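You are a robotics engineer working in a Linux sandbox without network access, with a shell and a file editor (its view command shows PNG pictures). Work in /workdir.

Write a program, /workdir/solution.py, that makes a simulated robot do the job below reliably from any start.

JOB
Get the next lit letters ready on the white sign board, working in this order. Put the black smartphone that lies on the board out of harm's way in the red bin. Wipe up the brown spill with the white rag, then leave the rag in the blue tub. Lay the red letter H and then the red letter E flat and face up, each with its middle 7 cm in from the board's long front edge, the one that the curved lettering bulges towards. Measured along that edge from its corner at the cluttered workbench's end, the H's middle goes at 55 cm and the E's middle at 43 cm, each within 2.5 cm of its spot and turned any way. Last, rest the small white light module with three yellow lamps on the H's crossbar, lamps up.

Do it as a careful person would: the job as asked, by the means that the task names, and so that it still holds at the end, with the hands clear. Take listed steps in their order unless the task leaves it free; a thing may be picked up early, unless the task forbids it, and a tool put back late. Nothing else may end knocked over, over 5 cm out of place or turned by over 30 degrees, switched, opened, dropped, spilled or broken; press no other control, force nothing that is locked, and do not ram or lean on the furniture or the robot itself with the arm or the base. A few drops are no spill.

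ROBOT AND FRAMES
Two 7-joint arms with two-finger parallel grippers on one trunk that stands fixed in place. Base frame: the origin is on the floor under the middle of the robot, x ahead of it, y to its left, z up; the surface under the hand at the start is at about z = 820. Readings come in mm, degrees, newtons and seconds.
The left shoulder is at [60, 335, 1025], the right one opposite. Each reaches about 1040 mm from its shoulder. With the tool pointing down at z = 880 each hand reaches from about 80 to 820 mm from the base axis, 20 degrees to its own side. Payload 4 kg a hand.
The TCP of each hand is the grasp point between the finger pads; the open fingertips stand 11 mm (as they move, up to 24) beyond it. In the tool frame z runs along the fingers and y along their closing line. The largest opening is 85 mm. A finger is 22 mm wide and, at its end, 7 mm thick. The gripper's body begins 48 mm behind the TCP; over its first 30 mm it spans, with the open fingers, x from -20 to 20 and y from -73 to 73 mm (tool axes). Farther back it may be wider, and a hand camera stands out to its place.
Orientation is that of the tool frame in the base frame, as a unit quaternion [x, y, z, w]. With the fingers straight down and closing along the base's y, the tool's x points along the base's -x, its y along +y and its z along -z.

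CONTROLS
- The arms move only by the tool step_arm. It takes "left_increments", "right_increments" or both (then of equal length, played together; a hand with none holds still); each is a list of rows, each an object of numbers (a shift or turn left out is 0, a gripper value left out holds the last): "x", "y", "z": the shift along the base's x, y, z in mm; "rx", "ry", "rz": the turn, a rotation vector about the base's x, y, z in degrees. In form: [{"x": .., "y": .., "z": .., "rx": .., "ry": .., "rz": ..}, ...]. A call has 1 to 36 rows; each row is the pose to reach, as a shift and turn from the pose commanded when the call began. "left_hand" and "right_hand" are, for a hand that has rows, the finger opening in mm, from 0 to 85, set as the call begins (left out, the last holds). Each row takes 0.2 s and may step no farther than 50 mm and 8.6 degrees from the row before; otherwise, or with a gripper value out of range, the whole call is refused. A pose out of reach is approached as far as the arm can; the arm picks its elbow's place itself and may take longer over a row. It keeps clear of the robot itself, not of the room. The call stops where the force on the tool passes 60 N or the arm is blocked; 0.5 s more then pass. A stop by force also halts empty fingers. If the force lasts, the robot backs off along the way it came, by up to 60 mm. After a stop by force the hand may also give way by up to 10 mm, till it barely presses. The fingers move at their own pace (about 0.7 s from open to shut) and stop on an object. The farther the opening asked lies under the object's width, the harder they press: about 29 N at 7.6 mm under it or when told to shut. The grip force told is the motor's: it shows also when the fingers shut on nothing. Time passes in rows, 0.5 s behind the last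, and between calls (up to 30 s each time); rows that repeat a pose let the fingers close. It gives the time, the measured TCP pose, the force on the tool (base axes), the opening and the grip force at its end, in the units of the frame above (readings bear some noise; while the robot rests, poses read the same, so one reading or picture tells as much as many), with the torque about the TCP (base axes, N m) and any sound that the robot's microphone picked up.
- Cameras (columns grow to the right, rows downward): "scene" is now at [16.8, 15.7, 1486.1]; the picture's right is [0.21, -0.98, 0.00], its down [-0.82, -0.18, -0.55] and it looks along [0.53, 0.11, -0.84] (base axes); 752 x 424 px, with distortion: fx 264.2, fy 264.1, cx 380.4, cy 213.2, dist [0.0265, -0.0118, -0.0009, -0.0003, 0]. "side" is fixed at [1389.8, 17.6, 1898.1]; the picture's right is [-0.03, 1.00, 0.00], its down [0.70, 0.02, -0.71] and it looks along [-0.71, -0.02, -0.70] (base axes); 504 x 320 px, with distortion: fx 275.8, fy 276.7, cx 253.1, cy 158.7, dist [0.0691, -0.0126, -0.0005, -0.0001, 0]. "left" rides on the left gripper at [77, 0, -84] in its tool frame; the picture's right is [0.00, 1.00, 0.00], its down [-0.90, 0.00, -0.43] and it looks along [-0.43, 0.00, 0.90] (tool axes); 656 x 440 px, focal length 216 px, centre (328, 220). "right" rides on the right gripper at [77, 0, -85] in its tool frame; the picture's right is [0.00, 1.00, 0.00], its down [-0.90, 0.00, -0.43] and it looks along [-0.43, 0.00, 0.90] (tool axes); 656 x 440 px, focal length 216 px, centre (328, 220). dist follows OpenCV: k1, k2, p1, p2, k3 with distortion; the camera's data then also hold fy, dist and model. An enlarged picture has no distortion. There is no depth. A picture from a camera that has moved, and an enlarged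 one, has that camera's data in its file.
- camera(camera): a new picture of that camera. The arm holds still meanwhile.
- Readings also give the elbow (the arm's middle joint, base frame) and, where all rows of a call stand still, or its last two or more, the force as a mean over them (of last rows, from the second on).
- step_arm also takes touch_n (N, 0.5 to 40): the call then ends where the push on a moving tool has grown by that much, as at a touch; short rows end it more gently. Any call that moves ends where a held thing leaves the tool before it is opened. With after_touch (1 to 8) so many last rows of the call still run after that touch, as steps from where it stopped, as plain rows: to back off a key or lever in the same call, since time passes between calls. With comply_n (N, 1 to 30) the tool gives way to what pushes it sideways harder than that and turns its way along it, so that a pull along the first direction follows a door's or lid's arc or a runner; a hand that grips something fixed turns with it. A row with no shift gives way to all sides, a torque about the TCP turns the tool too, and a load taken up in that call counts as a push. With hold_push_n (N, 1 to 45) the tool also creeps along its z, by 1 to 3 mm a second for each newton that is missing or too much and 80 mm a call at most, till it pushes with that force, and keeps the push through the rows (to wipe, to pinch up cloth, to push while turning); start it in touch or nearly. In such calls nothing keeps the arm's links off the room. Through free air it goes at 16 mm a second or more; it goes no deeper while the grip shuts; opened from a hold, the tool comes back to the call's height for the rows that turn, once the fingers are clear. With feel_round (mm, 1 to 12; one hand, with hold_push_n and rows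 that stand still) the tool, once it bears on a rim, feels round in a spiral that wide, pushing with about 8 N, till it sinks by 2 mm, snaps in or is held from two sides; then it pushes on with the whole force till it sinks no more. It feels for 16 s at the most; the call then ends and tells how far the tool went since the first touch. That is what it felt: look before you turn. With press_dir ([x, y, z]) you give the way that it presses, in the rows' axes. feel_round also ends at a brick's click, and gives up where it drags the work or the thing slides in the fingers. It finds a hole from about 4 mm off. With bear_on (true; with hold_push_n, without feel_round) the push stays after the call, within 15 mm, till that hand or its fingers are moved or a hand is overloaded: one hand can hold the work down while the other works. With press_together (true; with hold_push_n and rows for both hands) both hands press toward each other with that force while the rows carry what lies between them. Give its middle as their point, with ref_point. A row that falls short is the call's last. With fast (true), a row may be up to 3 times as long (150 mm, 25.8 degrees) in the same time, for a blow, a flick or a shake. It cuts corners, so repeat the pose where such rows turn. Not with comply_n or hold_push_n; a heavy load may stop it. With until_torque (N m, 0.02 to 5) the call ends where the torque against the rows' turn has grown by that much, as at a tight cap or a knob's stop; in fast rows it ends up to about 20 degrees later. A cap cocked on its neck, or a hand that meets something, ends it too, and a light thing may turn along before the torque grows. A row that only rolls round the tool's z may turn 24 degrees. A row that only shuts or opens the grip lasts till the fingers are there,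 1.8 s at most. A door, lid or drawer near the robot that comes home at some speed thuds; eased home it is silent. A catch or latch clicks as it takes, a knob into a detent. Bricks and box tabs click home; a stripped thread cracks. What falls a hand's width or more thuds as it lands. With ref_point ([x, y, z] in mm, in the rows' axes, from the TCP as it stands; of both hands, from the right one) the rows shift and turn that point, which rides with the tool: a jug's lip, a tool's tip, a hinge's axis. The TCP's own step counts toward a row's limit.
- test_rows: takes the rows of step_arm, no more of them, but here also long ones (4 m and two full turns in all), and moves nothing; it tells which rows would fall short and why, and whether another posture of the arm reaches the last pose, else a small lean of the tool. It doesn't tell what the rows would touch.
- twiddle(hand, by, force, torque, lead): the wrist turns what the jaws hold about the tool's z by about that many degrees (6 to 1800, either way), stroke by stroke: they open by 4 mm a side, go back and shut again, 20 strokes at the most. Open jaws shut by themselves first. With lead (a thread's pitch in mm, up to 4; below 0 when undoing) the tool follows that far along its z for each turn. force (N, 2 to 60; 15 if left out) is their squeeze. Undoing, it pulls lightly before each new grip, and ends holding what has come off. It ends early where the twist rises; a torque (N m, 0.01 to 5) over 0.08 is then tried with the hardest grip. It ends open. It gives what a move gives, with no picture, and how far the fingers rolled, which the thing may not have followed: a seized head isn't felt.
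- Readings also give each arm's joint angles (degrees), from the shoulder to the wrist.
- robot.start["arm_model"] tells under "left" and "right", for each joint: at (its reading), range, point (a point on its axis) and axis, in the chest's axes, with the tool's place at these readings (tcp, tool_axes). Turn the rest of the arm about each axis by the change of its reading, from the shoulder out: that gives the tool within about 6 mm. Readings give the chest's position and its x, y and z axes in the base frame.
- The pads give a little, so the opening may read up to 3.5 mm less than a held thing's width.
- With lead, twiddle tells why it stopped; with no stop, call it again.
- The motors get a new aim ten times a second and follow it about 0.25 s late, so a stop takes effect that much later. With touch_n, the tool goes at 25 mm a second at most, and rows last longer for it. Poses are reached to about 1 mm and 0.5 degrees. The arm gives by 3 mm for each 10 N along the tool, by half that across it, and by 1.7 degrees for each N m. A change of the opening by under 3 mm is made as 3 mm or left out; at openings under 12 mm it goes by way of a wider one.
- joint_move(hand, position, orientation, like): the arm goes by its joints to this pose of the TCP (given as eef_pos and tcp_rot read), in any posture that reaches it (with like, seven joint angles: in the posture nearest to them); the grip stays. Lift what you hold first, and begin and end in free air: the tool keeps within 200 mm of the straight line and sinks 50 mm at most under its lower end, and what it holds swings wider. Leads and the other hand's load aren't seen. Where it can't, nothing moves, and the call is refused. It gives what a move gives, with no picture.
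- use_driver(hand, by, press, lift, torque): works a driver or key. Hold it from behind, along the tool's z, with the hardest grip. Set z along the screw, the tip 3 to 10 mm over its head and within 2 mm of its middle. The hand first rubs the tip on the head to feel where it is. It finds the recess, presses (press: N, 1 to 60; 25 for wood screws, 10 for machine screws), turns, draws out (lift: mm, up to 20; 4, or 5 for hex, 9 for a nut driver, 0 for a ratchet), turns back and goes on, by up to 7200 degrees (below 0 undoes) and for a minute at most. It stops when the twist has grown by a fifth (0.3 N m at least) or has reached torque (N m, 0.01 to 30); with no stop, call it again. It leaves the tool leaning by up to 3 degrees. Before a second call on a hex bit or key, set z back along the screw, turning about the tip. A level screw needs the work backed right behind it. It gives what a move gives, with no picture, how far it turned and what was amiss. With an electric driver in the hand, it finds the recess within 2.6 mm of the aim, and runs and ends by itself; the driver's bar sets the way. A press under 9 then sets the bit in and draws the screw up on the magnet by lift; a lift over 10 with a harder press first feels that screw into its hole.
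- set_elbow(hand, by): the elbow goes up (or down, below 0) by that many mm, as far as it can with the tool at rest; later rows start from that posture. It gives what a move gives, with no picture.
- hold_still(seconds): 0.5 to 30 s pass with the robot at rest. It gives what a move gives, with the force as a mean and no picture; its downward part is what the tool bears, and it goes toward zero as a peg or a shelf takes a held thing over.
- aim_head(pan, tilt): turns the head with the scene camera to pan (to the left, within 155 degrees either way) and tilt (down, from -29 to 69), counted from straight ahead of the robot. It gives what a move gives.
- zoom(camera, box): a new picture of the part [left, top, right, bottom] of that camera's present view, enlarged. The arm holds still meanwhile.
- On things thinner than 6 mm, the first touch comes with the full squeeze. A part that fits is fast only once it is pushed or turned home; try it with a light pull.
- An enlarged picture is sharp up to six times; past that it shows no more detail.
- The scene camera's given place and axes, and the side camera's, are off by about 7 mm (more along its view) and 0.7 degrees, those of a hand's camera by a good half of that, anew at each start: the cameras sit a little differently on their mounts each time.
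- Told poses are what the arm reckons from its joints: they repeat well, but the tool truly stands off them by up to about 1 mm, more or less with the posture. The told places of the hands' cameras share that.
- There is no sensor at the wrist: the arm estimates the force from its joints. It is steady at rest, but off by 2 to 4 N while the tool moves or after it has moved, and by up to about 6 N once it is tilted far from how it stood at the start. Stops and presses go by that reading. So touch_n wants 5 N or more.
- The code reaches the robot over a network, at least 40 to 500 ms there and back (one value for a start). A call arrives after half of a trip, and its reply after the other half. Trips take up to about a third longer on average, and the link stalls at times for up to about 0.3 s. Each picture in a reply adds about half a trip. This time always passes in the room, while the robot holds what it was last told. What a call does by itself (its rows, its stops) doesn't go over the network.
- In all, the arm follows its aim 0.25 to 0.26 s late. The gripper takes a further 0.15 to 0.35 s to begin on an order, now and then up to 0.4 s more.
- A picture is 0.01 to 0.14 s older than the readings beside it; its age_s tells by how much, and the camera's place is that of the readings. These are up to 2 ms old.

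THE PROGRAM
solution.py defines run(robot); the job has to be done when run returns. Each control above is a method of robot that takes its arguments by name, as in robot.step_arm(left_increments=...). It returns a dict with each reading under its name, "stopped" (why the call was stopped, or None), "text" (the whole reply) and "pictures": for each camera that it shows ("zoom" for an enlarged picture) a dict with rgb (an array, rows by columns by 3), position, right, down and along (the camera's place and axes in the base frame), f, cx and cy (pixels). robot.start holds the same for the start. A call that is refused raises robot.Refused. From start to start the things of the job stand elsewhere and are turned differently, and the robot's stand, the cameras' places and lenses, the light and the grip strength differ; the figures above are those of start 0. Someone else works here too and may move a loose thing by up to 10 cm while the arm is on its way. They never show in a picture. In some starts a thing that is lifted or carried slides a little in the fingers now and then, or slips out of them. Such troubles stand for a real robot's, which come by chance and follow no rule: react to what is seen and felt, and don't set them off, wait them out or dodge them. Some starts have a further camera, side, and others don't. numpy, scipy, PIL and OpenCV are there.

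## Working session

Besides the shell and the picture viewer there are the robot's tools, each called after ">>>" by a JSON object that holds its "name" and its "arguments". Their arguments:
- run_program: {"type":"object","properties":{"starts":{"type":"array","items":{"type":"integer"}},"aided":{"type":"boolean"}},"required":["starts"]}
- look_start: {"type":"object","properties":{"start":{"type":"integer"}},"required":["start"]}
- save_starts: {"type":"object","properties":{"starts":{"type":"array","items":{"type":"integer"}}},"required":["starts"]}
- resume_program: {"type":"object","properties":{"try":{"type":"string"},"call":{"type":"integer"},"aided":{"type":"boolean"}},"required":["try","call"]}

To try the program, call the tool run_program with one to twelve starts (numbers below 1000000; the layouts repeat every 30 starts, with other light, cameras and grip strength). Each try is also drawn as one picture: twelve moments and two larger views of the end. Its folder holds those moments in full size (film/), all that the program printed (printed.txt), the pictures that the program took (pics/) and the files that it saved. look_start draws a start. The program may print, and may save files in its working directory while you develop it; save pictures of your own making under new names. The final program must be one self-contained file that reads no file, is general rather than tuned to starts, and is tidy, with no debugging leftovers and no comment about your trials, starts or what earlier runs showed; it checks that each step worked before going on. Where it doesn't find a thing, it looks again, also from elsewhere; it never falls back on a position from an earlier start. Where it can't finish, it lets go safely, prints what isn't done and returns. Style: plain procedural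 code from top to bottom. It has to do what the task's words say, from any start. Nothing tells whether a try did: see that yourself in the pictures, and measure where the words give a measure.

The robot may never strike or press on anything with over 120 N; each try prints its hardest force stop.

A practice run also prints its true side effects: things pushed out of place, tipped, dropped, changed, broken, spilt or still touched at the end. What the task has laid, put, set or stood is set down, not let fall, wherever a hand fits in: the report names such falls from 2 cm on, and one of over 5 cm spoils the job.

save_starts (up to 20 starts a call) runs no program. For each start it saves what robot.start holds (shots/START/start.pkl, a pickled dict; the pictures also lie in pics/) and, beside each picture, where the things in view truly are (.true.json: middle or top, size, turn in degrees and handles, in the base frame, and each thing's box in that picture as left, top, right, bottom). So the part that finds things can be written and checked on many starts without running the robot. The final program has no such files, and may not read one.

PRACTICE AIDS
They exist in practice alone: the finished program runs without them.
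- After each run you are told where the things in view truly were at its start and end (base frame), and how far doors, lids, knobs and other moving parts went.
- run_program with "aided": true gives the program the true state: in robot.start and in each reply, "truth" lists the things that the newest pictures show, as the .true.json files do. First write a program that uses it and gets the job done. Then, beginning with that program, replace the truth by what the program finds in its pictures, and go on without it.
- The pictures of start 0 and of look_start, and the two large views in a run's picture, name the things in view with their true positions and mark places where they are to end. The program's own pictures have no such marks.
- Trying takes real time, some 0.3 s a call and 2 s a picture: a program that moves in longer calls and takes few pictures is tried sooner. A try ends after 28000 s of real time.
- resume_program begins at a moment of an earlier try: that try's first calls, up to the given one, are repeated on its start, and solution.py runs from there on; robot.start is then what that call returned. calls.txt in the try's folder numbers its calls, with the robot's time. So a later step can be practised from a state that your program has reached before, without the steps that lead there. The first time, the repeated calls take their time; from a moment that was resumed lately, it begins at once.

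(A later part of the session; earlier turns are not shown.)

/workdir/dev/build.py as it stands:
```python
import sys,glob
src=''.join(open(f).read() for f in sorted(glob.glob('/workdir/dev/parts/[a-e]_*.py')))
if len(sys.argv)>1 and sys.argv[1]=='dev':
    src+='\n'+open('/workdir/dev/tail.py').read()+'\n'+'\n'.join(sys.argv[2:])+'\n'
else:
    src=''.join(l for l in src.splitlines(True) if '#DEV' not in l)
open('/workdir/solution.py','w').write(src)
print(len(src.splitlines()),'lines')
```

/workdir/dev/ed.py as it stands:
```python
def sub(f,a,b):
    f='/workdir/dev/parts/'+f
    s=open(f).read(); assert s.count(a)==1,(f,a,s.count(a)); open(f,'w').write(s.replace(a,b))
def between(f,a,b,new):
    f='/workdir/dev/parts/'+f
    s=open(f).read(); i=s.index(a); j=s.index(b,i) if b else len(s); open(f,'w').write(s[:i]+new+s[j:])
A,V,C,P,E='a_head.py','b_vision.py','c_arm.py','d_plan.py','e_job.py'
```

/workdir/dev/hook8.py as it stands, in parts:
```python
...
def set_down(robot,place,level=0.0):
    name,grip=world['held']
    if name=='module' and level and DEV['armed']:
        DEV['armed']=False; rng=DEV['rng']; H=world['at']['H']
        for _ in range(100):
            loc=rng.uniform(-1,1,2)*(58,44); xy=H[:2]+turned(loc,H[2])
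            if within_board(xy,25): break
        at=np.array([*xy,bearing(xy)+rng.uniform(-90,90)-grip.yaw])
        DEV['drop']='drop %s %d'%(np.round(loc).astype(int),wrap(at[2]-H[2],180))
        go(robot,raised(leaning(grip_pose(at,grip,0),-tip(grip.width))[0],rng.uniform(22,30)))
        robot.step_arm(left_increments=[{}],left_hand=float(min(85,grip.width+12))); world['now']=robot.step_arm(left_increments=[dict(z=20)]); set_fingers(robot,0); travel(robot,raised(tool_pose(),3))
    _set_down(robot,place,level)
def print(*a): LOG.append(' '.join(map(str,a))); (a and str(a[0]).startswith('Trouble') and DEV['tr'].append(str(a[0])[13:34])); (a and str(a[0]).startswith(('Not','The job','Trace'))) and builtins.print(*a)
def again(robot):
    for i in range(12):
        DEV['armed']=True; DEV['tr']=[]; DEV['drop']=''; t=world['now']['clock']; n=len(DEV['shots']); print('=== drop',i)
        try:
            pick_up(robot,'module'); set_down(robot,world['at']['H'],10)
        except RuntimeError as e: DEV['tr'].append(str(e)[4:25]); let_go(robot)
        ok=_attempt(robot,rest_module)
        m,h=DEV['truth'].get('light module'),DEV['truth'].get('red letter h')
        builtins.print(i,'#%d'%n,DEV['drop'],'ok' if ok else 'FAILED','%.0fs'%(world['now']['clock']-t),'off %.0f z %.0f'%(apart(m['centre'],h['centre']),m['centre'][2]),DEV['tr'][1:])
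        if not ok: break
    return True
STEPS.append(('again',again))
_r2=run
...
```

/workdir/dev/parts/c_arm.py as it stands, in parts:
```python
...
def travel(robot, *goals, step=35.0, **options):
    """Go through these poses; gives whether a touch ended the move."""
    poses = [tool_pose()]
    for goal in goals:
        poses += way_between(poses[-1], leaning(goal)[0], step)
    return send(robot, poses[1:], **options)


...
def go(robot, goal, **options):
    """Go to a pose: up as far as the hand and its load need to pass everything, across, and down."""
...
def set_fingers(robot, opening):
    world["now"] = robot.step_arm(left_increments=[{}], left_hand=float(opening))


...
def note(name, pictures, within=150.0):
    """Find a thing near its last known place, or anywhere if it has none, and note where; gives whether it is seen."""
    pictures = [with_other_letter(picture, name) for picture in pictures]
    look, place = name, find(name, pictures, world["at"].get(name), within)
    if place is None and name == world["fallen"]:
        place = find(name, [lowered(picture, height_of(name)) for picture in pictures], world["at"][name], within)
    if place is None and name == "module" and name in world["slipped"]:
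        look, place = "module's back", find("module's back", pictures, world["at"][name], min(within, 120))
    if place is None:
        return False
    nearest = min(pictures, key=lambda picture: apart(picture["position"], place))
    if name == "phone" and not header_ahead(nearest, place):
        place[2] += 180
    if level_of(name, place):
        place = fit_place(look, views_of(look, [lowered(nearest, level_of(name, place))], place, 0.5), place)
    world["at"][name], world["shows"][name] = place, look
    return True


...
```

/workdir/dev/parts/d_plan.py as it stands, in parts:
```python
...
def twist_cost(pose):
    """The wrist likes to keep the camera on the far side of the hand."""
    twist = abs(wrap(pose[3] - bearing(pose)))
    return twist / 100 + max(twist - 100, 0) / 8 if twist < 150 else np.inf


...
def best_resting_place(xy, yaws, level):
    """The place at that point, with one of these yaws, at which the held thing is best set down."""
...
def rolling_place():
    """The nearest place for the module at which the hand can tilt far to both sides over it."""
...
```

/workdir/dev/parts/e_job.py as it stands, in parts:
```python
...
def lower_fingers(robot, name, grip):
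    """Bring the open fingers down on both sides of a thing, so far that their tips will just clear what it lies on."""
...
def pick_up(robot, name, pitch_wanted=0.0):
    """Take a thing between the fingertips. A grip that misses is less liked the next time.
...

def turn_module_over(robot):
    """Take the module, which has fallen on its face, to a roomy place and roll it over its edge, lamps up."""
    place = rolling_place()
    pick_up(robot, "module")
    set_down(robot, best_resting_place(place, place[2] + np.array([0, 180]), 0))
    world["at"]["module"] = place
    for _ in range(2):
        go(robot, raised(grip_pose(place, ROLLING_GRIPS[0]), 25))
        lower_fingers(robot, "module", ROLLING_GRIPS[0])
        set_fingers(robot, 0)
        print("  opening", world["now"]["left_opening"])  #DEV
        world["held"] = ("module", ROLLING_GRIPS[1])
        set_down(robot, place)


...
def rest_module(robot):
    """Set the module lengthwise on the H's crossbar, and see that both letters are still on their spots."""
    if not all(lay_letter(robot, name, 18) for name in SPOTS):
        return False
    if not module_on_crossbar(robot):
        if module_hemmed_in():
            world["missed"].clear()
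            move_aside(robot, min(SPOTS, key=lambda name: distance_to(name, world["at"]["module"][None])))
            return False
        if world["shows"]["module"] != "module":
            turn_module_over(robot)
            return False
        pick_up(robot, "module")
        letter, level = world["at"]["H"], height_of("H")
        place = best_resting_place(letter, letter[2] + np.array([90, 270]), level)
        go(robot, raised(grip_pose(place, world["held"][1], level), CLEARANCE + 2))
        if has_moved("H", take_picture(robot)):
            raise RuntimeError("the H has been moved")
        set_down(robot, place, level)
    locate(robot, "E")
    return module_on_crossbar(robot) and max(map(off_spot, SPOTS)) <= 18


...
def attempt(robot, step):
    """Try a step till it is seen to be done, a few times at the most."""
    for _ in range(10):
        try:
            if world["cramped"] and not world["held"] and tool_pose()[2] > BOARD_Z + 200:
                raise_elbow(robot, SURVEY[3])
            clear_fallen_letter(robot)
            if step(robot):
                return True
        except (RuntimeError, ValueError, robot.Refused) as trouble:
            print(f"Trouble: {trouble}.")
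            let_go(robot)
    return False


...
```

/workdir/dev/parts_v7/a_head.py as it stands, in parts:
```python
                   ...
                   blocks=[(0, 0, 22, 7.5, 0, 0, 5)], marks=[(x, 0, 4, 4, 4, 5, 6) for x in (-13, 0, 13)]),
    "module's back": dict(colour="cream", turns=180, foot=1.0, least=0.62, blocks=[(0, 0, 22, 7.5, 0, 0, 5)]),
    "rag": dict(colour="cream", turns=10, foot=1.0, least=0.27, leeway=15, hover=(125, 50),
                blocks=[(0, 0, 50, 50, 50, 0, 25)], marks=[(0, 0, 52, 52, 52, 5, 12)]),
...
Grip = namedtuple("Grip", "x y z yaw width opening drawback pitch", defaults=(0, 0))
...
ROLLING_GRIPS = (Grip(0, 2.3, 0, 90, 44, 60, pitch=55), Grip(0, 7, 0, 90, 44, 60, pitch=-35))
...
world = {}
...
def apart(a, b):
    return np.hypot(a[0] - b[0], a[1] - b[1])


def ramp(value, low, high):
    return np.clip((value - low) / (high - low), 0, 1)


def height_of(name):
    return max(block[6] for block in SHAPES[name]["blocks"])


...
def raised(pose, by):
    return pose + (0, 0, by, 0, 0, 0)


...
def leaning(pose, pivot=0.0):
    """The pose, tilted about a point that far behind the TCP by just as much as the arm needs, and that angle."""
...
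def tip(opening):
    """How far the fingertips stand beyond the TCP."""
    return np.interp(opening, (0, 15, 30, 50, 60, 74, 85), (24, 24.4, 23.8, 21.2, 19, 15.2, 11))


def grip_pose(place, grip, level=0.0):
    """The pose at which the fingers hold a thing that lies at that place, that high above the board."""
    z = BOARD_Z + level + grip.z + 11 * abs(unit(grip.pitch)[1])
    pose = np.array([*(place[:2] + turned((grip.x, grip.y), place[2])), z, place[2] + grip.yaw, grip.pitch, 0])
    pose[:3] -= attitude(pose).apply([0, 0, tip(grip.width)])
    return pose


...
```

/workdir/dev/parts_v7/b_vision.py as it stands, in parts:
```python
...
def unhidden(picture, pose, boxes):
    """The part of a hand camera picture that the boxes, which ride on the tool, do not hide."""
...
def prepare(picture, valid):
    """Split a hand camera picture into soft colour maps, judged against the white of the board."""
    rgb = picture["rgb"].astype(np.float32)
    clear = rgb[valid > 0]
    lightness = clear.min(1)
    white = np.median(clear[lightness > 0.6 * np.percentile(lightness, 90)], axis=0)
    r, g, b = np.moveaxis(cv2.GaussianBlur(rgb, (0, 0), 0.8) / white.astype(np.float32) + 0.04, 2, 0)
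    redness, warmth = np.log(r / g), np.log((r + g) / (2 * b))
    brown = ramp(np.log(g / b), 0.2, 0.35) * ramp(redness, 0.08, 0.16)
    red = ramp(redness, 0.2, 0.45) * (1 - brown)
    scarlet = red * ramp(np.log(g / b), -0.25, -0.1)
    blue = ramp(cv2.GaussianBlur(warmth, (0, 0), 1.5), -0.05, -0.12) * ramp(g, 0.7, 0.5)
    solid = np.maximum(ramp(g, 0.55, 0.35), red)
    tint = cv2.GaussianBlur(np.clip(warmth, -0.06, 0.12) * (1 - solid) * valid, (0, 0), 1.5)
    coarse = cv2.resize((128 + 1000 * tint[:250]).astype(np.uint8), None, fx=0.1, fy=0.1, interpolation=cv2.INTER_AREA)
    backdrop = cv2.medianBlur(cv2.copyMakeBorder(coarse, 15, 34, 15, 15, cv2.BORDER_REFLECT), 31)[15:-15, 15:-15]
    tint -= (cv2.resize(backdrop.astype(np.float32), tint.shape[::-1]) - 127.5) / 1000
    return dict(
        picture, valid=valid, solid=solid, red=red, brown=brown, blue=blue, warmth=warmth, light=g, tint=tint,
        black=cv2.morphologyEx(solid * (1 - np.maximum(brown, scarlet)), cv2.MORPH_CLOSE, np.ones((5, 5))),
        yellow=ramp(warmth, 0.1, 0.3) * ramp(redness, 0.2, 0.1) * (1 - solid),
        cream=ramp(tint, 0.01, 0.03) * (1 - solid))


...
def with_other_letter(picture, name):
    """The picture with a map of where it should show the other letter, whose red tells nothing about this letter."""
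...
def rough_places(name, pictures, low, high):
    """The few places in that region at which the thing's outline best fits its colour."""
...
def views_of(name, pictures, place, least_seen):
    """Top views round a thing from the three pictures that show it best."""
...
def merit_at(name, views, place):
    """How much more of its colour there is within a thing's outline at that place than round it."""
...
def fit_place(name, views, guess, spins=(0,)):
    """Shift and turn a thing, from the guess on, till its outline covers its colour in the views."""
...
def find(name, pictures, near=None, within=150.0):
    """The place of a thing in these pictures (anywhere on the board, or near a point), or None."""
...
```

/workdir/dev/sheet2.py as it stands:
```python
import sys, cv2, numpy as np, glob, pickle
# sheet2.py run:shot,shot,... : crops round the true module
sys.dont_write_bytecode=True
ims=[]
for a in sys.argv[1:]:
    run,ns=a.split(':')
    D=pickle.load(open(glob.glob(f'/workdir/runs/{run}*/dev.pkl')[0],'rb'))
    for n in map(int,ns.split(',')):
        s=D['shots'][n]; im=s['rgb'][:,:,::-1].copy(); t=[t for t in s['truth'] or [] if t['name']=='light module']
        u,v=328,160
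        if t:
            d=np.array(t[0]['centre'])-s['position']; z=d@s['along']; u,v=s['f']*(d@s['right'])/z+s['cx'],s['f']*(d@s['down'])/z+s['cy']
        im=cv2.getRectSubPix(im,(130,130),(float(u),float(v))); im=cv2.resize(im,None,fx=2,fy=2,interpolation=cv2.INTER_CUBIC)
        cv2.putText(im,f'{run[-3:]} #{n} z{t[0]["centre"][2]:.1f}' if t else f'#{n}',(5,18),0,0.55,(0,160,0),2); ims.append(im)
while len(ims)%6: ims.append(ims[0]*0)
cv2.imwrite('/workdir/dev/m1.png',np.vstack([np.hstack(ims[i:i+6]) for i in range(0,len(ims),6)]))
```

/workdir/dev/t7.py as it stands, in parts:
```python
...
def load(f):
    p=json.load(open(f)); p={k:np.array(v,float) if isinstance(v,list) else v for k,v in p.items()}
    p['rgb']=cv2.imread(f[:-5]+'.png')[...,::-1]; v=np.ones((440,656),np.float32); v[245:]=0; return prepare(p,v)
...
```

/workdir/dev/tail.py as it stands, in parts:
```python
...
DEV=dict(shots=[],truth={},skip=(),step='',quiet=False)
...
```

```bash
cd /workdir/dev; cat > fix15.py <<'E'
from ed import *
sub(A,'''    "module's back": dict(colour="cream", turns=180, foot=1.0, least=0.62, blocks=[(0, 0, 22, 7.5, 0, 0, 5)]),
''','''    "module's back": dict(colour="ivory", turns=180, foot=1.0, least=0.62, blocks=[(0, 0, 22, 7.5, 0, 0, 5)]),
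    "module's edge": dict(colour="ivory", turns=180, foot=1.0, least=0.62, blocks=[(0, 0, 22, 3, 0, 0, 15)]),
''')
sub(V,'''        cream=ramp(tint, 0.01, 0.03) * (1 - solid))''','''        cream=ramp(tint, 0.01, 0.03) * (1 - solid), ivory=ramp(tint, 0.025, 0.048) * (1 - solid))''')
sub(C,'''    if place is None and name == "module" and name in world["slipped"]:
        look, place = "module's back", find("module's back", pictures, world["at"][name], min(within, 120))
''','''    for side in ("module's back", "module's edge") if name == "module" and name in world["slipped"] else ():
        if place is None:
            look, place = side, find(side, pictures, world["at"][name], min(within, 120))
''')
sub(E,'''def turn_module_over(robot):''','''def tip_module_over(robot):
    """Push the module, which stands on its edge, over with the shut fingertips, just above the letters' height."""
    ways = [[grip_pose(world["at"]["module"], Grip(0, y, height_of("H") + 1.5, yaw, 0, 0)) for y in (-22, 4)]
            for yaw in (0, 180)]
    start, end = [leaning(pose, -tip(0))[0] for pose in min(ways, key=lambda way: twist_cost(way[0]))]
    go(robot, raised(start, 25), left_hand=0.0)
    travel(robot, start, end, step=4.5, touch_n=7)


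def turn_module_over(robot):''')
sub(E,'''        if world["shows"]["module"] != "module":
            turn_module_over(robot)
            return False
''','''        if world["shows"]["module"] != "module":
            (turn_module_over if world["shows"]["module"] == "module's back" else tip_module_over)(robot)
            return False
''')
E
python3 fix15.py; python3 build.py
cat > t12.py <<'E'
import sys; sys.dont_write_bytecode=True
sys.path.insert(0,'/workdir')
import numpy as np, cv2, pickle, glob, re, solution as S
from multiprocessing import Pool
def job(a):
    d,ns=a
    D=pickle.load(open('/workdir/runs/'+d+'/dev.pkl','rb')); out=[]
    for n in ns:
        s=D['shots'][n]; S.world.update(D['world'],mount=s['mount'],at=s['at'])
        p=S.with_other_letter(S.prepare(s,S.unhidden(s,s['pose'],s['boxes'][:-2])),'module')
        t=[t for t in s['truth'] or [] if t['name']=='light module']
        if not t: continue
        c=np.array(t[0]['centre'],float); r='#%d z%d'%(n,c[2])
        for nm in ("module","module's back","module's edge"):
            best=fp=0
            for pl in S.rough_places(nm,[p],c[:2]-120,c[:2]+120):
                for _ in range(2):
                    v=S.views_of(nm,[p],pl,0.5); pl=S.fit_place(nm,v,pl,(0,))
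                m=S.merit_at(nm,v,pl)
                if S.apart(pl,c)<12: best=max(best,m)
                else: fp=max(fp,m)
            r+=' %2d/%2d'%(best*100,fp*100)
        out.append(r)
    return d+'\n  '+'\n  '.join(out)
with Pool(4) as P:
    for r in P.map(job,[('049_start547',[43,44,45,53,57,58,81,83]),('049_start546',[50,56,66,67,69]),('049_start549',[32,33,285,286,40,41]),('049_start555',[28,32,33,50,51,62,63,74,75])]): print(r)
E
python3 t12.py
```

```text
1477 lines
049_start547
  #43 z827  0/ 0 35/11 78/ 0
  #44 z827  0/ 0 44/ 9 83/ 0
  #45 z827  0/ 0 45/12 82/ 0
  #53 z827  0/ 0 39/22 82/ 0
  #57 z827  0/ 0 46/25 82/ 0
  #58 z827  0/ 0 50/13 86/ 0
  #81 z827  0/ 0 36/22 81/ 0
  #83 z827 41/17 54/ 0 50/ 0
049_start546
  #50 z828  0/ 0 82/ 0 54/ 0
  #56 z822  0/ 0 86/ 0 41/ 8
  #66 z823  0/ 0 88/ 0 35/24
  #67 z823  0/ 0 78/ 0 40/ 0
  #69 z823  0/ 0 77/ 0 42/ 0
049_start549
  #32 z830 84/28 94/ 0 51/24
  #33 z830 81/27 90/ 0 84/26
  #285 z823  0/ 0 89/ 0 41/26
  #286 z823  0/ 0 80/ 0 70/21
  #40 z830 85/28 94/ 0 49/22
  #41 z830 54/41 76/62 47/59
049_start555
  #28 z832 76/26 84/ 0 43/ 0
  #32 z832 70/26 69/ 0 57/17
  #33 z832 80/27 91/ 0 45/21
  #50 z832 68/22 77/ 0 42/16
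  #51 z832 80/26 89/ 0 49/21
  #62 z829 70/24 88/ 0 69/19
  #63 z829 78/26 93/28 47/21
  #74 z822 63/28 69/ 0 78/ 0
  #75 z822 79/25 94/ 0 39/23
```

```bash
cd /workdir/dev; python3 - <<'E'
s=open('hook8.py').read()
s=s.replace("rng.uniform(22,30)","rng.uniform(22,42)").replace("range(12)","range(10)")
s=s.replace("""            pick_up(robot,'module'); set_down(robot,world['at']['H'],10)
""","""            pick_up(robot,'module')
            if i==9:
                DEV['armed']=False; DEV['drop']='edge'; place=rolling_place(); set_down(robot,best_resting_place(place,place[2]+np.array([0,180]),0)); world['at']['module']=place
                go(robot,raised(grip_pose(place,ROLLING_GRIPS[0]),25)); lower_fingers(robot,'module',ROLLING_GRIPS[0]); set_fingers(robot,0); world['held']=('module',ROLLING_GRIPS[1]); set_down(robot,place)
            else: set_down(robot,world['at']['H'],10)
""")
s=s.replace("builtins.print(i,","(builtins.print if not ok or DEV['tr'][1:] or DEV['tips'] else print)(i,'tips',DEV['tips'],").replace("DEV['tr'][1:])\n","DEV['tr'][1:4])\n").replace("DEV['armed']=True;","DEV['armed']=True; DEV['tips']=0;")
s=s.replace("    return True\nSTEPS","    builtins.print('drops',i+1); return True\nSTEPS")
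s+="""
_tip=tip_module_over
def tip_module_over(robot): DEV['tips']=DEV.get('tips',0)+1; _tip(robot)
"""
open('hook9.py','w').write(s)
E
python3 build.py dev "$(cat hook9.py)"
```

```text
1570 lines
```

>>> {"name": "run_program", "arguments": {"starts": [546,547,549,553,556,550], "aided": true}}

```text
start 546: the program ran to its end; ended at 1977 s after 1132 calls; force stops 0; side effects: none; picture: runs/050_start546/film.png
truly, at the start (base frame, mm): black smartphone middle [681.0, 372.0, 825.0], turned -13.0 degrees; parts bin middle [602.0, 655.0, 882.0], turned -11.0 degrees; white rag middle [505.0, 198.0, 827.0], its own corners [[437.0, 193.0, 822.0], [458.0, 168.0, 821.0], [540.0, 141.0, 821.0], [508.0, 139.0, 827.0]], 52% lying open; blue plastic tub middle [670.0, 190.0, 843.0], turned -90.0 degrees; red letter h middle [292.0, 679.0, 825.0], turned -90.0 degrees; sign board top [590.0, 250.0, 820.0], turned -90.0 degrees; red letter e middle [253.0, 431.0, 825.0], turned -90.0 degrees; light module middle [335.0, 534.0, 822.0], turned 91.0 degrees; curled blue liner scrap middle [355.0, -69.0, 834.0], its own corners [[388.0, -142.0, 837.0], [385.0, -39.0, 829.0], [389.0, -37.0, 827.0], [388.0, -137.0, 837.0]], 66% lying open; self-adhesive light strip middle [484.0, -40.0, 829.0], its own corners [[452.0, -45.0, 821.0], [831.0, 95.0, 823.0], [831.0, 95.0, 829.0], [451.0, -50.0, 821.0]], 98% lying open; blue backing liner middle [485.0, -40.0, 829.0], its own corners [[412.0, -29.0, 826.0], [830.0, 96.0, 823.0], [830.0, 96.0, 829.0], [411.0, -33.0, 822.0]], 99% lying open
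truly, at the end (base frame, mm): black smartphone middle [681.0, 372.0, 825.0], turned -13.0 degrees; parts bin middle [602.0, 655.0, 882.0], turned -11.0 degrees; white rag middle [505.0, 198.0, 827.0], its own corners [[437.0, 193.0, 822.0], [458.0, 168.0, 821.0], [540.0, 141.0, 821.0], [508.0, 139.0, 827.0]], 52% lying open; blue plastic tub middle [670.0, 190.0, 843.0], turned -90.0 degrees; red letter h middle [247.0, 188.0, 826.0], turned -130.0 degrees; sign board top [590.0, 250.0, 820.0], turned -90.0 degrees; red letter e middle [248.0, 68.0, 825.0], turned -70.0 degrees; light module middle [247.0, 187.0, 833.0], turned 49.0 degrees; curled blue liner scrap middle [355.0, -69.0, 834.0], its own corners [[388.0, -142.0, 837.0], [385.0, -39.0, 829.0], [389.0, -37.0, 827.0], [388.0, -137.0, 837.0]], 66% lying open; self-adhesive light strip middle [484.0, -40.0, 829.0], its own corners [[452.0, -45.0, 821.0], [831.0, 95.0, 823.0], [831.0, 95.0, 829.0], [451.0, -50.0, 821.0]], 98% lying open; blue backing liner middle [485.0, -40.0, 829.0], its own corners [[412.0, -29.0, 826.0], [830.0, 96.0, 823.0], [830.0, 96.0, 829.0], [411.0, -33.0, 822.0]], 99% lying open
4 tips 0 #118 drop [23 16] -47 ok 96s off 3 z 832 ['module is no longer i']
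6 tips 0 #148 drop [-17   5] -23 ok 186s off 1 z 832 ['arm fell short (out o']
7 tips 1 #172 drop [32 10] 16 ok 345s off 1 z 833 ['fingers missed the mo', 'fingers missed the mo', 'fingers missed the mo']
8 tips 1 #241 drop [ 34 -37] 47 ok 453s off 2 z 833 ['fingers missed the mo', 'fingers missed the mo', 'hand finds no way to ']
9 tips 1 #327 edge ok 98s off 1 z 833 []
drops 10
The job is done.

start 547: the program ran to its end; ended at 1093 s after 672 calls; force stops 0; side effects: none; picture: runs/050_start547/film.png
truly, at the start (base frame, mm): black smartphone middle [623.0, 336.0, 825.0], turned -114.0 degrees; parts bin middle [639.0, 766.0, 884.0], turned 150.0 degrees; white rag middle [505.0, 148.0, 827.0], its own corners [[437.0, 143.0, 822.0], [458.0, 118.0, 821.0], [540.0, 91.0, 821.0], [508.0, 89.0, 827.0]], 52% lying open; blue plastic tub middle [678.0, 163.0, 843.0], turned 100.0 degrees; red letter h middle [241.0, 632.0, 825.0], turned -90.0 degrees; sign board top [590.0, 200.0, 820.0], turned -90.0 degrees; red letter e middle [224.0, 427.0, 825.0], turned -90.0 degrees; light module middle [412.0, 304.0, 822.0], turned 73.0 degrees; blue backing liner middle [485.0, -90.0, 829.0], its own corners [[412.0, -79.0, 826.0], [830.0, 46.0, 823.0], [830.0, 46.0, 829.0], [411.0, -83.0, 822.0]], 99% lying open; self-adhesive light strip middle [484.0, -90.0, 829.0], its own corners [[452.0, -95.0, 821.0], [831.0, 45.0, 823.0], [831.0, 45.0, 829.0], [451.0, -100.0, 821.0]], 98% lying open; curled blue liner scrap middle [355.0, -119.0, 834.0], its own corners [[388.0, -192.0, 837.0], [385.0, -89.0, 829.0], [389.0, -87.0, 827.0], [388.0, -187.0, 837.0]], 66% lying open
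truly, at the end (base frame, mm): black smartphone middle [623.0, 336.0, 825.0], turned -114.0 degrees; parts bin middle [639.0, 766.0, 884.0], turned 150.0 degrees; white rag middle [505.0, 148.0, 827.0], its own corners [[437.0, 143.0, 822.0], [458.0, 118.0, 821.0], [540.0, 91.0, 821.0], [508.0, 89.0, 827.0]], 52% lying open; blue plastic tub middle [678.0, 163.0, 843.0], turned 100.0 degrees; red letter h middle [247.0, 140.0, 825.0], turned -140.0 degrees; sign board top [590.0, 200.0, 820.0], turned -90.0 degrees; red letter e middle [250.0, 19.0, 825.0], turned 110.0 degrees; light module middle [246.0, 139.0, 832.0], turned -140.0 degrees; curled blue liner scrap middle [355.0, -119.0, 834.0], its own corners [[388.0, -192.0, 837.0], [385.0, -89.0, 829.0], [389.0, -87.0, 827.0], [388.0, -187.0, 837.0]], 66% lying open; self-adhesive light strip middle [484.0, -90.0, 829.0], its own corners [[452.0, -95.0, 821.0], [831.0, 45.0, 823.0], [831.0, 45.0, 829.0], [451.0, -100.0, 821.0]], 98% lying open; blue backing liner middle [485.0, -90.0, 829.0], its own corners [[412.0, -79.0, 826.0], [830.0, 46.0, 823.0], [830.0, 46.0, 829.0], [411.0, -83.0, 822.0]], 99% lying open
truly, parts that move: black smartphone side button slides from 0 (shut) to 1 (open) mm: -0 at the start, -0 to -0 on the way, -0 at the end
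4 tips 1 #78 drop [ 57 -10] -14 ok 204s off 1 z 832 ['arm fell short (out o']
5 tips 0 #105 drop [ 21 -43] 6 ok 170s off 2 z 832 ['arm fell short (out o']
6 tips 0 #129 drop [  9 -14] -59 ok 68s off 5 z 832 ['module is no longer i']
9 tips 0 #167 edge ok 165s off 1 z 832 ['arm fell short (out o']
drops 10
The job is done.

start 549: the program ran to its end; ended at 1105 s after 669 calls; force stops 0; side effects: none; picture: runs/050_start549/film.png
truly, at the start (base frame, mm): black smartphone middle [648.0, 576.0, 825.0], turned 102.0 degrees; parts bin middle [696.0, 845.0, 883.0], turned -22.0 degrees; white rag middle [505.0, 298.0, 827.0], its own corners [[437.0, 293.0, 822.0], [458.0, 268.0, 821.0], [540.0, 241.0, 821.0], [508.0, 239.0, 827.0]], 52% lying open; blue plastic tub middle [670.0, 290.0, 843.0], turned -90.0 degrees; red letter h middle [243.0, 647.0, 825.0], turned -90.0 degrees; sign board top [590.0, 350.0, 820.0], turned -90.0 degrees; red letter e middle [221.0, 414.0, 825.0], turned -90.0 degrees; light module middle [272.0, 548.0, 822.0], turned -29.0 degrees; curled blue liner scrap middle [355.0, 31.0, 834.0], its own corners [[388.0, -42.0, 837.0], [385.0, 61.0, 829.0], [389.0, 63.0, 827.0], [388.0, -37.0, 837.0]], 66% lying open; blue backing liner middle [485.0, 60.0, 829.0], its own corners [[412.0, 71.0, 826.0], [830.0, 196.0, 823.0], [830.0, 196.0, 829.0], [411.0, 67.0, 822.0]], 99% lying open; self-adhesive light strip middle [484.0, 60.0, 829.0], its own corners [[452.0, 55.0, 821.0], [831.0, 195.0, 823.0], [831.0, 195.0, 829.0], [451.0, 50.0, 821.0]], 98% lying open
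truly, at the end (base frame, mm): black smartphone middle [648.0, 576.0, 825.0], turned 102.0 degrees; parts bin middle [696.0, 845.0, 883.0], turned -22.0 degrees; white rag middle [505.0, 298.0, 827.0], its own corners [[437.0, 293.0, 822.0], [458.0, 268.0, 821.0], [540.0, 241.0, 821.0], [508.0, 239.0, 827.0]], 52% lying open; blue plastic tub middle [670.0, 290.0, 843.0], turned -90.0 degrees; red letter h middle [251.0, 291.0, 825.0], turned -80.0 degrees; sign board top [590.0, 350.0, 820.0], turned -90.0 degrees; red letter e middle [248.0, 169.0, 825.0], turned -130.0 degrees; light module middle [249.0, 290.0, 832.0], turned 100.0 degrees; curled blue liner scrap middle [355.0, 31.0, 834.0], its own corners [[388.0, -42.0, 837.0], [385.0, 61.0, 829.0], [389.0, 63.0, 827.0], [388.0, -37.0, 837.0]], 66% lying open; self-adhesive light strip middle [484.0, 60.0, 829.0], its own corners [[452.0, 55.0, 821.0], [831.0, 195.0, 823.0], [831.0, 195.0, 829.0], [451.0, 50.0, 821.0]], 98% lying open; blue backing liner middle [485.0, 60.0, 829.0], its own corners [[412.0, 71.0, 826.0], [830.0, 196.0, 823.0], [830.0, 196.0, 829.0], [411.0, 67.0, 822.0]], 99% lying open
0 tips 0 #30 drop [ 22 -36] 88 ok 213s off 2 z 832 ['fingers missed the mo', 'fingers missed the mo']
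9 tips 1 #176 edge ok 160s off 2 z 832 []
drops 10
The job is done.

start 553: the program ran to its end; ended at 1320 s after 716 calls; force stops 0; side effects: none; picture: runs/050_start553/film.png
truly, at the start (base frame, mm): black smartphone middle [665.0, 470.0, 825.0], turned 4.0 degrees; parts bin middle [557.0, 792.0, 883.0], turned -164.0 degrees; white rag middle [505.0, 298.0, 827.0], its own corners [[437.0, 293.0, 822.0], [458.0, 268.0, 821.0], [540.0, 241.0, 821.0], [508.0, 239.0, 827.0]], 52% lying open; blue plastic tub middle [670.0, 290.0, 843.0], turned -90.0 degrees; red letter h middle [279.0, 753.0, 825.0], turned -90.0 degrees; sign board top [590.0, 350.0, 820.0], turned -90.0 degrees; red letter e middle [229.0, 566.0, 825.0], turned -90.0 degrees; light module middle [318.0, 618.0, 822.0], turned -9.0 degrees; curled blue liner scrap middle [355.0, 31.0, 834.0], its own corners [[388.0, -42.0, 837.0], [385.0, 61.0, 829.0], [389.0, 63.0, 827.0], [388.0, -37.0, 837.0]], 66% lying open; blue backing liner middle [485.0, 60.0, 829.0], its own corners [[412.0, 71.0, 826.0], [830.0, 196.0, 823.0], [830.0, 196.0, 829.0], [411.0, 67.0, 822.0]], 99% lying open; self-adhesive light strip middle [484.0, 60.0, 829.0], its own corners [[452.0, 55.0, 821.0], [831.0, 195.0, 823.0], [831.0, 195.0, 829.0], [451.0, 50.0, 821.0]], 98% lying open
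truly, at the end (base frame, mm): black smartphone middle [665.0, 470.0, 825.0], turned 4.0 degrees; parts bin middle [557.0, 792.0, 883.0], turned -164.0 degrees; white rag middle [505.0, 298.0, 827.0], its own corners [[437.0, 293.0, 822.0], [458.0, 268.0, 821.0], [540.0, 241.0, 821.0], [508.0, 239.0, 827.0]], 52% lying open; blue plastic tub middle [670.0, 290.0, 843.0], turned -90.0 degrees; red letter h middle [251.0, 289.0, 825.0], turned -80.0 degrees; sign board top [590.0, 350.0, 820.0], turned -90.0 degrees; red letter e middle [249.0, 171.0, 825.0], turned -130.0 degrees; light module middle [222.0, 290.0, 832.0], turned -105.0 degrees; curled blue liner scrap middle [355.0, 31.0, 834.0], its own corners [[388.0, -42.0, 837.0], [385.0, 61.0, 829.0], [389.0, 63.0, 827.0], [388.0, -37.0, 837.0]], 66% lying open; self-adhesive light strip middle [484.0, 60.0, 829.0], its own corners [[452.0, 55.0, 821.0], [831.0, 195.0, 823.0], [831.0, 195.0, 829.0], [451.0, 50.0, 821.0]], 98% lying open; blue backing liner middle [485.0, 60.0, 829.0], its own corners [[412.0, 71.0, 826.0], [830.0, 196.0, 823.0], [830.0, 196.0, 829.0], [411.0, 67.0, 822.0]], 99% lying open
0 tips 0 #31 drop [-15 -27] 7 ok 158s off 2 z 833 ['H has been moved.', 'H has been moved.', ' letting go: the modu']
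1 tips 1 #62 drop [-30  40] -59 ok 77s off 2 z 833 []
6 tips 1 #144 drop [-16  -2] 63 FAILED 575s off 29 z 832 ['hand finds no way to ', 'hand finds no way to ', 'hand finds no way to ']
drops 7
The job is done.

start 556: the program ran to its end; ended at 869 s after 633 calls; force stops 0; side effects: none; picture: runs/050_start556/film.png
truly, at the start (base frame, mm): black smartphone middle [613.0, 315.0, 825.0], turned 102.0 degrees; parts bin middle [657.0, 695.0, 882.0], turned 96.0 degrees; white rag middle [505.0, 148.0, 827.0], its own corners [[437.0, 143.0, 822.0], [458.0, 118.0, 821.0], [540.0, 91.0, 821.0], [508.0, 89.0, 827.0]], 52% lying open; blue plastic tub middle [666.0, 154.0, 843.0], turned 98.0 degrees; red letter h middle [280.0, 567.0, 825.0], turned -90.0 degrees; sign board top [590.0, 200.0, 820.0], turned -90.0 degrees; red letter e middle [256.0, 307.0, 826.0], turned -90.0 degrees; light module middle [499.0, 462.0, 822.0], turned 142.0 degrees; curled blue liner scrap middle [355.0, -119.0, 834.0], its own corners [[388.0, -192.0, 837.0], [385.0, -89.0, 829.0], [389.0, -87.0, 827.0], [388.0, -187.0, 837.0]], 66% lying open; self-adhesive light strip middle [484.0, -90.0, 829.0], its own corners [[452.0, -95.0, 821.0], [831.0, 45.0, 823.0], [831.0, 45.0, 829.0], [451.0, -99.0, 821.0]], 98% lying open; blue backing liner middle [485.0, -90.0, 829.0], its own corners [[412.0, -79.0, 826.0], [830.0, 46.0, 823.0], [830.0, 46.0, 829.0], [411.0, -83.0, 822.0]], 99% lying open
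truly, at the end (base frame, mm): black smartphone middle [613.0, 315.0, 825.0], turned 102.0 degrees; parts bin middle [657.0, 695.0, 882.0], turned 96.0 degrees; white rag middle [505.0, 148.0, 827.0], its own corners [[437.0, 143.0, 822.0], [458.0, 118.0, 821.0], [540.0, 91.0, 821.0], [508.0, 89.0, 827.0]], 52% lying open; blue plastic tub middle [666.0, 154.0, 843.0], turned 98.0 degrees; red letter h middle [246.0, 137.0, 825.0], turned 49.0 degrees; sign board top [590.0, 200.0, 820.0], turned -90.0 degrees; red letter e middle [249.0, 20.0, 825.0], turned -130.0 degrees; light module middle [246.0, 138.0, 832.0], turned 49.0 degrees; curled blue liner scrap middle [355.0, -119.0, 834.0], its own corners [[388.0, -192.0, 837.0], [385.0, -89.0, 829.0], [389.0, -87.0, 827.0], [388.0, -187.0, 837.0]], 66% lying open; self-adhesive light strip middle [484.0, -90.0, 829.0], its own corners [[452.0, -95.0, 821.0], [831.0, 45.0, 823.0], [831.0, 45.0, 829.0], [451.0, -99.0, 821.0]], 98% lying open; blue backing liner middle [485.0, -90.0, 829.0], its own corners [[412.0, -79.0, 826.0], [830.0, 46.0, 823.0], [830.0, 46.0, 829.0], [411.0, -83.0, 822.0]], 99% lying open
truly, parts that move: black smartphone side button slides from 0 (shut) to 1 (open) mm: -0 at the start, -0 to -0 on the way, -0 at the end
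5 tips 0 #89 drop [-31 -34] 34 ok 140s off 1 z 833 ['nger came down on the']
9 tips 1 #174 edge ok 82s off 1 z 832 []
drops 10
The job is done.

start 550: the program ran to its end; ended at 1217 s after 884 calls; force stops 0; side effects: led module tipped; picture: runs/050_start550/film.png
truly, at the start (base frame, mm): black smartphone middle [660.0, 557.0, 825.0], turned 120.0 degrees; parts bin middle [877.0, 750.0, 882.0], turned -20.0 degrees; white rag middle [505.0, 248.0, 827.0], its own corners [[437.0, 243.0, 822.0], [458.0, 218.0, 821.0], [540.0, 191.0, 821.0], [508.0, 189.0, 827.0]], 52% lying open; blue plastic tub middle [644.0, 319.0, 843.0], turned 96.0 degrees; red letter h middle [276.0, 733.0, 825.0], turned -90.0 degrees; sign board top [590.0, 300.0, 820.0], turned -90.0 degrees; red letter e middle [250.0, 526.0, 825.0], turned -90.0 degrees; light module middle [201.0, 454.0, 822.0], turned -44.0 degrees; curled blue liner scrap middle [355.0, -19.0, 834.0], its own corners [[388.0, -92.0, 837.0], [385.0, 11.0, 829.0], [389.0, 13.0, 827.0], [388.0, -87.0, 837.0]], 66% lying open; blue backing liner middle [485.0, 10.0, 829.0], its own corners [[412.0, 21.0, 826.0], [830.0, 146.0, 823.0], [830.0, 146.0, 829.0], [411.0, 17.0, 822.0]], 99% lying open; self-adhesive light strip middle [484.0, 10.0, 829.0], its own corners [[452.0, 5.0, 821.0], [831.0, 145.0, 823.0], [831.0, 145.0, 829.0], [451.0, 1.0, 821.0]], 98% lying open
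truly, at the end (base frame, mm): black smartphone middle [660.0, 557.0, 825.0], turned 120.0 degrees; parts bin middle [877.0, 750.0, 882.0], turned -20.0 degrees; white rag middle [505.0, 248.0, 827.0], its own corners [[437.0, 243.0, 822.0], [458.0, 218.0, 821.0], [540.0, 191.0, 821.0], [508.0, 189.0, 827.0]], 52% lying open; blue plastic tub middle [644.0, 319.0, 843.0], turned 96.0 degrees; red letter h middle [311.0, 366.0, 826.0], turned -75.0 degrees; sign board top [590.0, 300.0, 820.0], turned -90.0 degrees; red letter e middle [245.0, 111.0, 825.0], turned -133.0 degrees; light module middle [221.0, 184.0, 827.0], turned 139.0 degrees; curled blue liner scrap middle [355.0, -19.0, 834.0], its own corners [[388.0, -92.0, 837.0], [385.0, 11.0, 829.0], [389.0, 13.0, 827.0], [388.0, -87.0, 837.0]], 66% lying open; self-adhesive light strip middle [484.0, 10.0, 829.0], its own corners [[452.0, 5.0, 821.0], [831.0, 145.0, 823.0], [831.0, 145.0, 829.0], [451.0, 1.0, 821.0]], 98% lying open; blue backing liner middle [485.0, 10.0, 829.0], its own corners [[412.0, 21.0, 826.0], [830.0, 146.0, 823.0], [830.0, 146.0, 829.0], [411.0, 17.0, 822.0]], 99% lying open
5 tips 0 #131 drop [15 12] 30 ok 232s off 1 z 833 ['hand finds no way to ', 'hand finds no way to ', 'hand finds no way to ']
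6 tips 0 #226 drop [-23  37] 41 FAILED 365s off 200 z 827 ['hand finds no way to ', 'hand finds no way to ', 'hand finds no way to ']
drops 7
The job is done.
```

```bash
cd /workdir/runs; f(){ echo "#### $1 drop $2"; sed -n "/=== drop $2\$/,\$p" 050_start$1/log.txt | grep -v "^  #[0-9]* [HE] " | cut -c1-130 | sed -n "$3p"; }; f 553 6 5,34; f 550 5 5,22; f 550 6 5,36; f 547 9 4,20
```

```text
#### 553 drop 6
  opening 15.0
  #149 module's edge [244 285  74] moved 6 [0.91, 0.91, 0.91] err 0.5 1.1 0.4
  #152 module [223 291  75] moved 22 [0.83, 0.29, 0.28] err 0.8 0.9 0.0
  #153 module [220 279  76] moved 13 [0.75, 0.5, 0.28] err -2.1 -11.3 0.6
  #154 module [227 303  71] moved 25 [0.79, 0.54, 0.26] err 4.5 12.7 -4.4
  #155 module [223 291  75] moved 12 [0.81, 0.28, 0.28] err 0.8 0.7 0.0
  #156 module [219 279  74] moved 13 [0.75, 0.27, 0.27] err -2.5 -11.3 -0.6
  #157 module [226 303  71] moved 25 [0.78, 0.27, 0.27] err 4.4 12.7 -4.4
  #158 module [223 291  75] moved 12 [0.8, 0.28, 0.28] err 0.8 1.1 0.0
  #159 module [219 279  74] moved 13 [0.75, 0.53, 0.25] err -2.6 -11.3 -1.2
  #160 module [227 302  69] moved 25 [0.78, 0.54, 0.26] err 4.8 12.4 -5.6
Trouble: the hand finds no way to the module.
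  #163 module [223 291  75] moved 12 [0.84, 0.29, 0.28] err 0.6 0.9 0.0
  #164 module [219 279  75] moved 13 [0.75, 0.53, 0.25] err -2.5 -11.4 0.0
  #165 module [227 303  70] moved 25 [0.78, 0.28, 0.28] err 4.7 12.6 -5.0
  #166 module [223 291  75] moved 12 [0.8, 0.28, 0.28] err 0.8 1.0 0.0
  #167 module [219 279  74] moved 13 [0.75, 0.5, 0.27] err -2.7 -11.3 -0.6
  #168 module [227 303  71] moved 25 [0.78, 0.28, 0.27] err 4.7 12.7 -4.4
  #169 module [223 291  75] moved 13 [0.8, 0.27, 0.27] err 0.8 0.6 0.0
  #170 module [219 279  74] moved 12 [0.75, 0.27, 0.27] err -2.7 -11.1 -1.2
  #171 module [227 303  70] moved 25 [0.78, 0.28, 0.28] err 4.7 12.9 -5.0
Trouble: the hand finds no way to the module.
  #174 module [223 291  75] moved 13 [0.83, 0.29, 0.28] err 0.7 0.9 0.0
  #175 module [220 279  75] moved 12 [0.75, 0.5, 0.27] err -2.4 -11.2 0.0
  #176 module [226 303  71] moved 25 [0.78, 0.27, 0.27] err 4.4 12.6 -4.4
  #177 module [223 291  75] moved 12 [0.8, 0.28, 0.28] err 1.0 0.9 0.0
  #178 module [220 279  76] moved 13 [0.76, 0.5, 0.27] err -2.5 -11.2 0.6
  #179 module [226 303  71] moved 25 [0.78, 0.28, 0.27] err 4.5 12.8 -4.4
  #180 module [223 291  75] moved 12 [0.81, 0.28, 0.28] err 0.8 0.9 0.0
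  #181 module [219 279  74] moved 13 [0.75, 0.28, 0.28] err -2.6 -11.2 -0.6
#### 550 drop 5
  opening 14.8
  #136 module [227 235 160] moved 3 [0.85, 0.3, 0.29] err -1.8 -0.7 0.0
  #137 module [215 239 160] moved 13 [0.82, 0.29, 0.29] err -14.0 3.5 0.0
  #138 module [227 235 161] moved 13 [0.84, 0.29, 0.29] err -1.7 -1.0 0.6
  #139 module [215 239 160] moved 13 [0.82, 0.29, 0.29] err -13.9 3.2 0.0
  #140 module [227 235 160] moved 13 [0.84, 0.29, 0.29] err -1.8 -1.0 0.0
  #141 module [215 240 161] moved 13 [0.82, 0.29, 0.29] err -14.2 3.6 0.6
  #142 module [227 235 161] moved 13 [0.83, 0.29, 0.28] err -1.7 -1.0 0.6
  #143 module [215 239 161] moved 13 [0.82, 0.29, 0.29] err -14.4 3.4 0.6
  #144 module [227 235 161] moved 13 [0.83, 0.29, 0.29] err -1.9 -0.9 0.6
Trouble: the hand finds no way to the module.
  #147 module [227 235 160] moved 0 [0.86, 0.3, 0.29] err -1.6 -0.9 0.0
  #148 module [215 239 161] moved 13 [0.81, 0.29, 0.29] err -14.3 3.4 0.6
  #149 module [227 235 160] moved 13 [0.83, 0.29, 0.28] err -1.8 -0.9 0.0
  #150 module [215 240 160] moved 13 [0.81, 0.29, 0.29] err -14.2 3.6 0.0
  #151 module [227 235 160] moved 13 [0.84, 0.29, 0.28] err -1.9 -0.9 0.0
  #152 module [215 240 161] moved 13 [0.82, 0.29, 0.29] err -13.9 3.6 0.6
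  #153 module [227 235 160] moved 13 [0.83, 0.29, 0.28] err -1.8 -0.9 0.0
#### 550 drop 6
  opening 14.8
  #231 module [238 184 166] moved 7 [0.83, 0.29, 0.29] err -3.3 -1.4 -0.4
  #232 module [235 197  -6] moved 14 [0.81, 0.28, 0.27] err -5.9 12.0 8.4
  #233 module [235 182 164] moved 15 [0.66, 0.25, 0.24] err -5.9 -2.6 -2.2
  #234 module [234 197  -5] moved 15 [0.78, 0.28, 0.27] err -7.3 12.3 9.0
  #235 module [235 183 164] moved 14 [0.67, 0.25, 0.24] err -6.2 -2.0 -2.2
  #236 module [233 197  -8] moved 15 [0.78, 0.28, 0.27] err -8.1 12.5 6.5
  #237 module [235 183 164] moved 14 [0.67, 0.24, 0.24] err -6.0 -1.7 -1.6
  #238 module [234 197  -5] moved 14 [0.79, 0.27, 0.26] err -7.3 12.4 9.0
  #239 module [235 183 164] moved 14 [0.67, 0.25, 0.24] err -6.2 -1.9 -2.2
Trouble: the hand finds no way to the module.
  #242 module [238 184 166] moved 3 [0.83, 0.29, 0.28] err -3.2 -1.4 0.2
  #243 module [235 197  -5] moved 14 [0.8, 0.27, 0.26] err -6.3 11.9 9.0
  #244 module [235 183 164] moved 14 [0.67, 0.24, 0.24] err -5.7 -2.3 -1.6
  #245 module [235 197  -4] moved 14 [0.79, 0.27, 0.27] err -6.5 11.8 10.2
  #246 module [235 183 164] moved 14 [0.66, 0.25, 0.24] err -6.3 -2.1 -2.2
  #247 module [234 197  -4] moved 14 [0.78, 0.27, 0.27] err -7.2 12.2 9.6
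  #248 module [235 183 164] moved 15 [0.67, 0.25, 0.25] err -6.0 -2.2 -2.2
  #249 module [233 198  -8] moved 16 [0.79, 0.27, 0.27] err -8.2 13.1 6.5
  #250 module [235 183 164] moved 15 [0.68, 0.25, 0.25] err -6.1 -2.0 -1.6
Trouble: the hand finds no way to the module.
  #253 module [239 183 166] moved 4 [0.83, 0.28, 0.28] err -2.3 -2.2 0.2
  #254 module [238 181 171] moved 2 [0.85, 0.29, 0.28] err -2.9 -3.6 5.2
  moved? module [ -5.8  -1.9 -55. ] -0.05 0.23
  #256 module [235 197  -6] moved 16 [0.82, 0.27, 0.26] err -5.6 11.6 7.8
  #257 module [235 183 164] moved 14 [0.67, 0.24, 0.24] err -5.8 -2.0 -1.6
  #258 module [236 197  -6] moved 14 [0.81, 0.27, 0.27] err -5.4 12.0 7.8
  #259 module [235 183 164] moved 14 [0.68, 0.25, 0.25] err -5.5 -2.0 -1.6
  #260 module [234 198  -8] moved 15 [0.8, 0.28, 0.28] err -6.7 12.8 5.9
  #261 module [235 183 164] moved 15 [0.69, 0.26, 0.25] err -5.5 -1.8 -2.2
  #262 module [236 197  -5] moved 14 [0.8, 0.28, 0.27] err -5.3 11.7 9.0
Trouble: the hand finds no way to the module.
#### 547 drop 9
  moved? module [ 0.2 -0.2  0.6] 0.56 0.57
  opening 14.8
  #172 module's back [326 141   2] moved 40 [0.89, 0.89, 0.89] err 0.0 0.2 0.5
  #173 module's back [326 141   2] moved 0 [0.89, 0.89, 0.89] err -0.5 0.2 0.5
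  moved? module's back [0.  0.2 0. ] 0.87 0.87
module (0, 0, 0, 0, 15, 36, 0, 0) level 1.0
  moved? module's back [-0.7 -0.2  1.2] 0.87 0.87
  opening 14.8
module set down 0.9 [355. 185. 844. -27.  -0.   0.]
Trouble: the arm fell short (out of reach).
  #178 module's back [355 185 152] moved 0 [0.9, 0.9, 0.9] err 28.8 44.0 -29.5
  #179 module's back [355 185 152] moved 0 [0.93, 0.93, 0.92] err 29.0 43.9 -29.5
  moved? module's back [-0.2  0.5  0. ] 0.93 0.94
module (0, 0, 0, 180, 15, 36, 0, 0) level -0.1
  moved? module's back [-0.9  0.5  0.6] 0.85 0.86
  opening 14.8
module set down 0.3 [355. 185. 844. -27.  -0.   0.]
```

```bash
cd /workdir/dev; python3 sheet2.py 050_start553:149,152,153,160,161,162 050_start550:231,233,236,237,238,239
```

```text
(no output)
```

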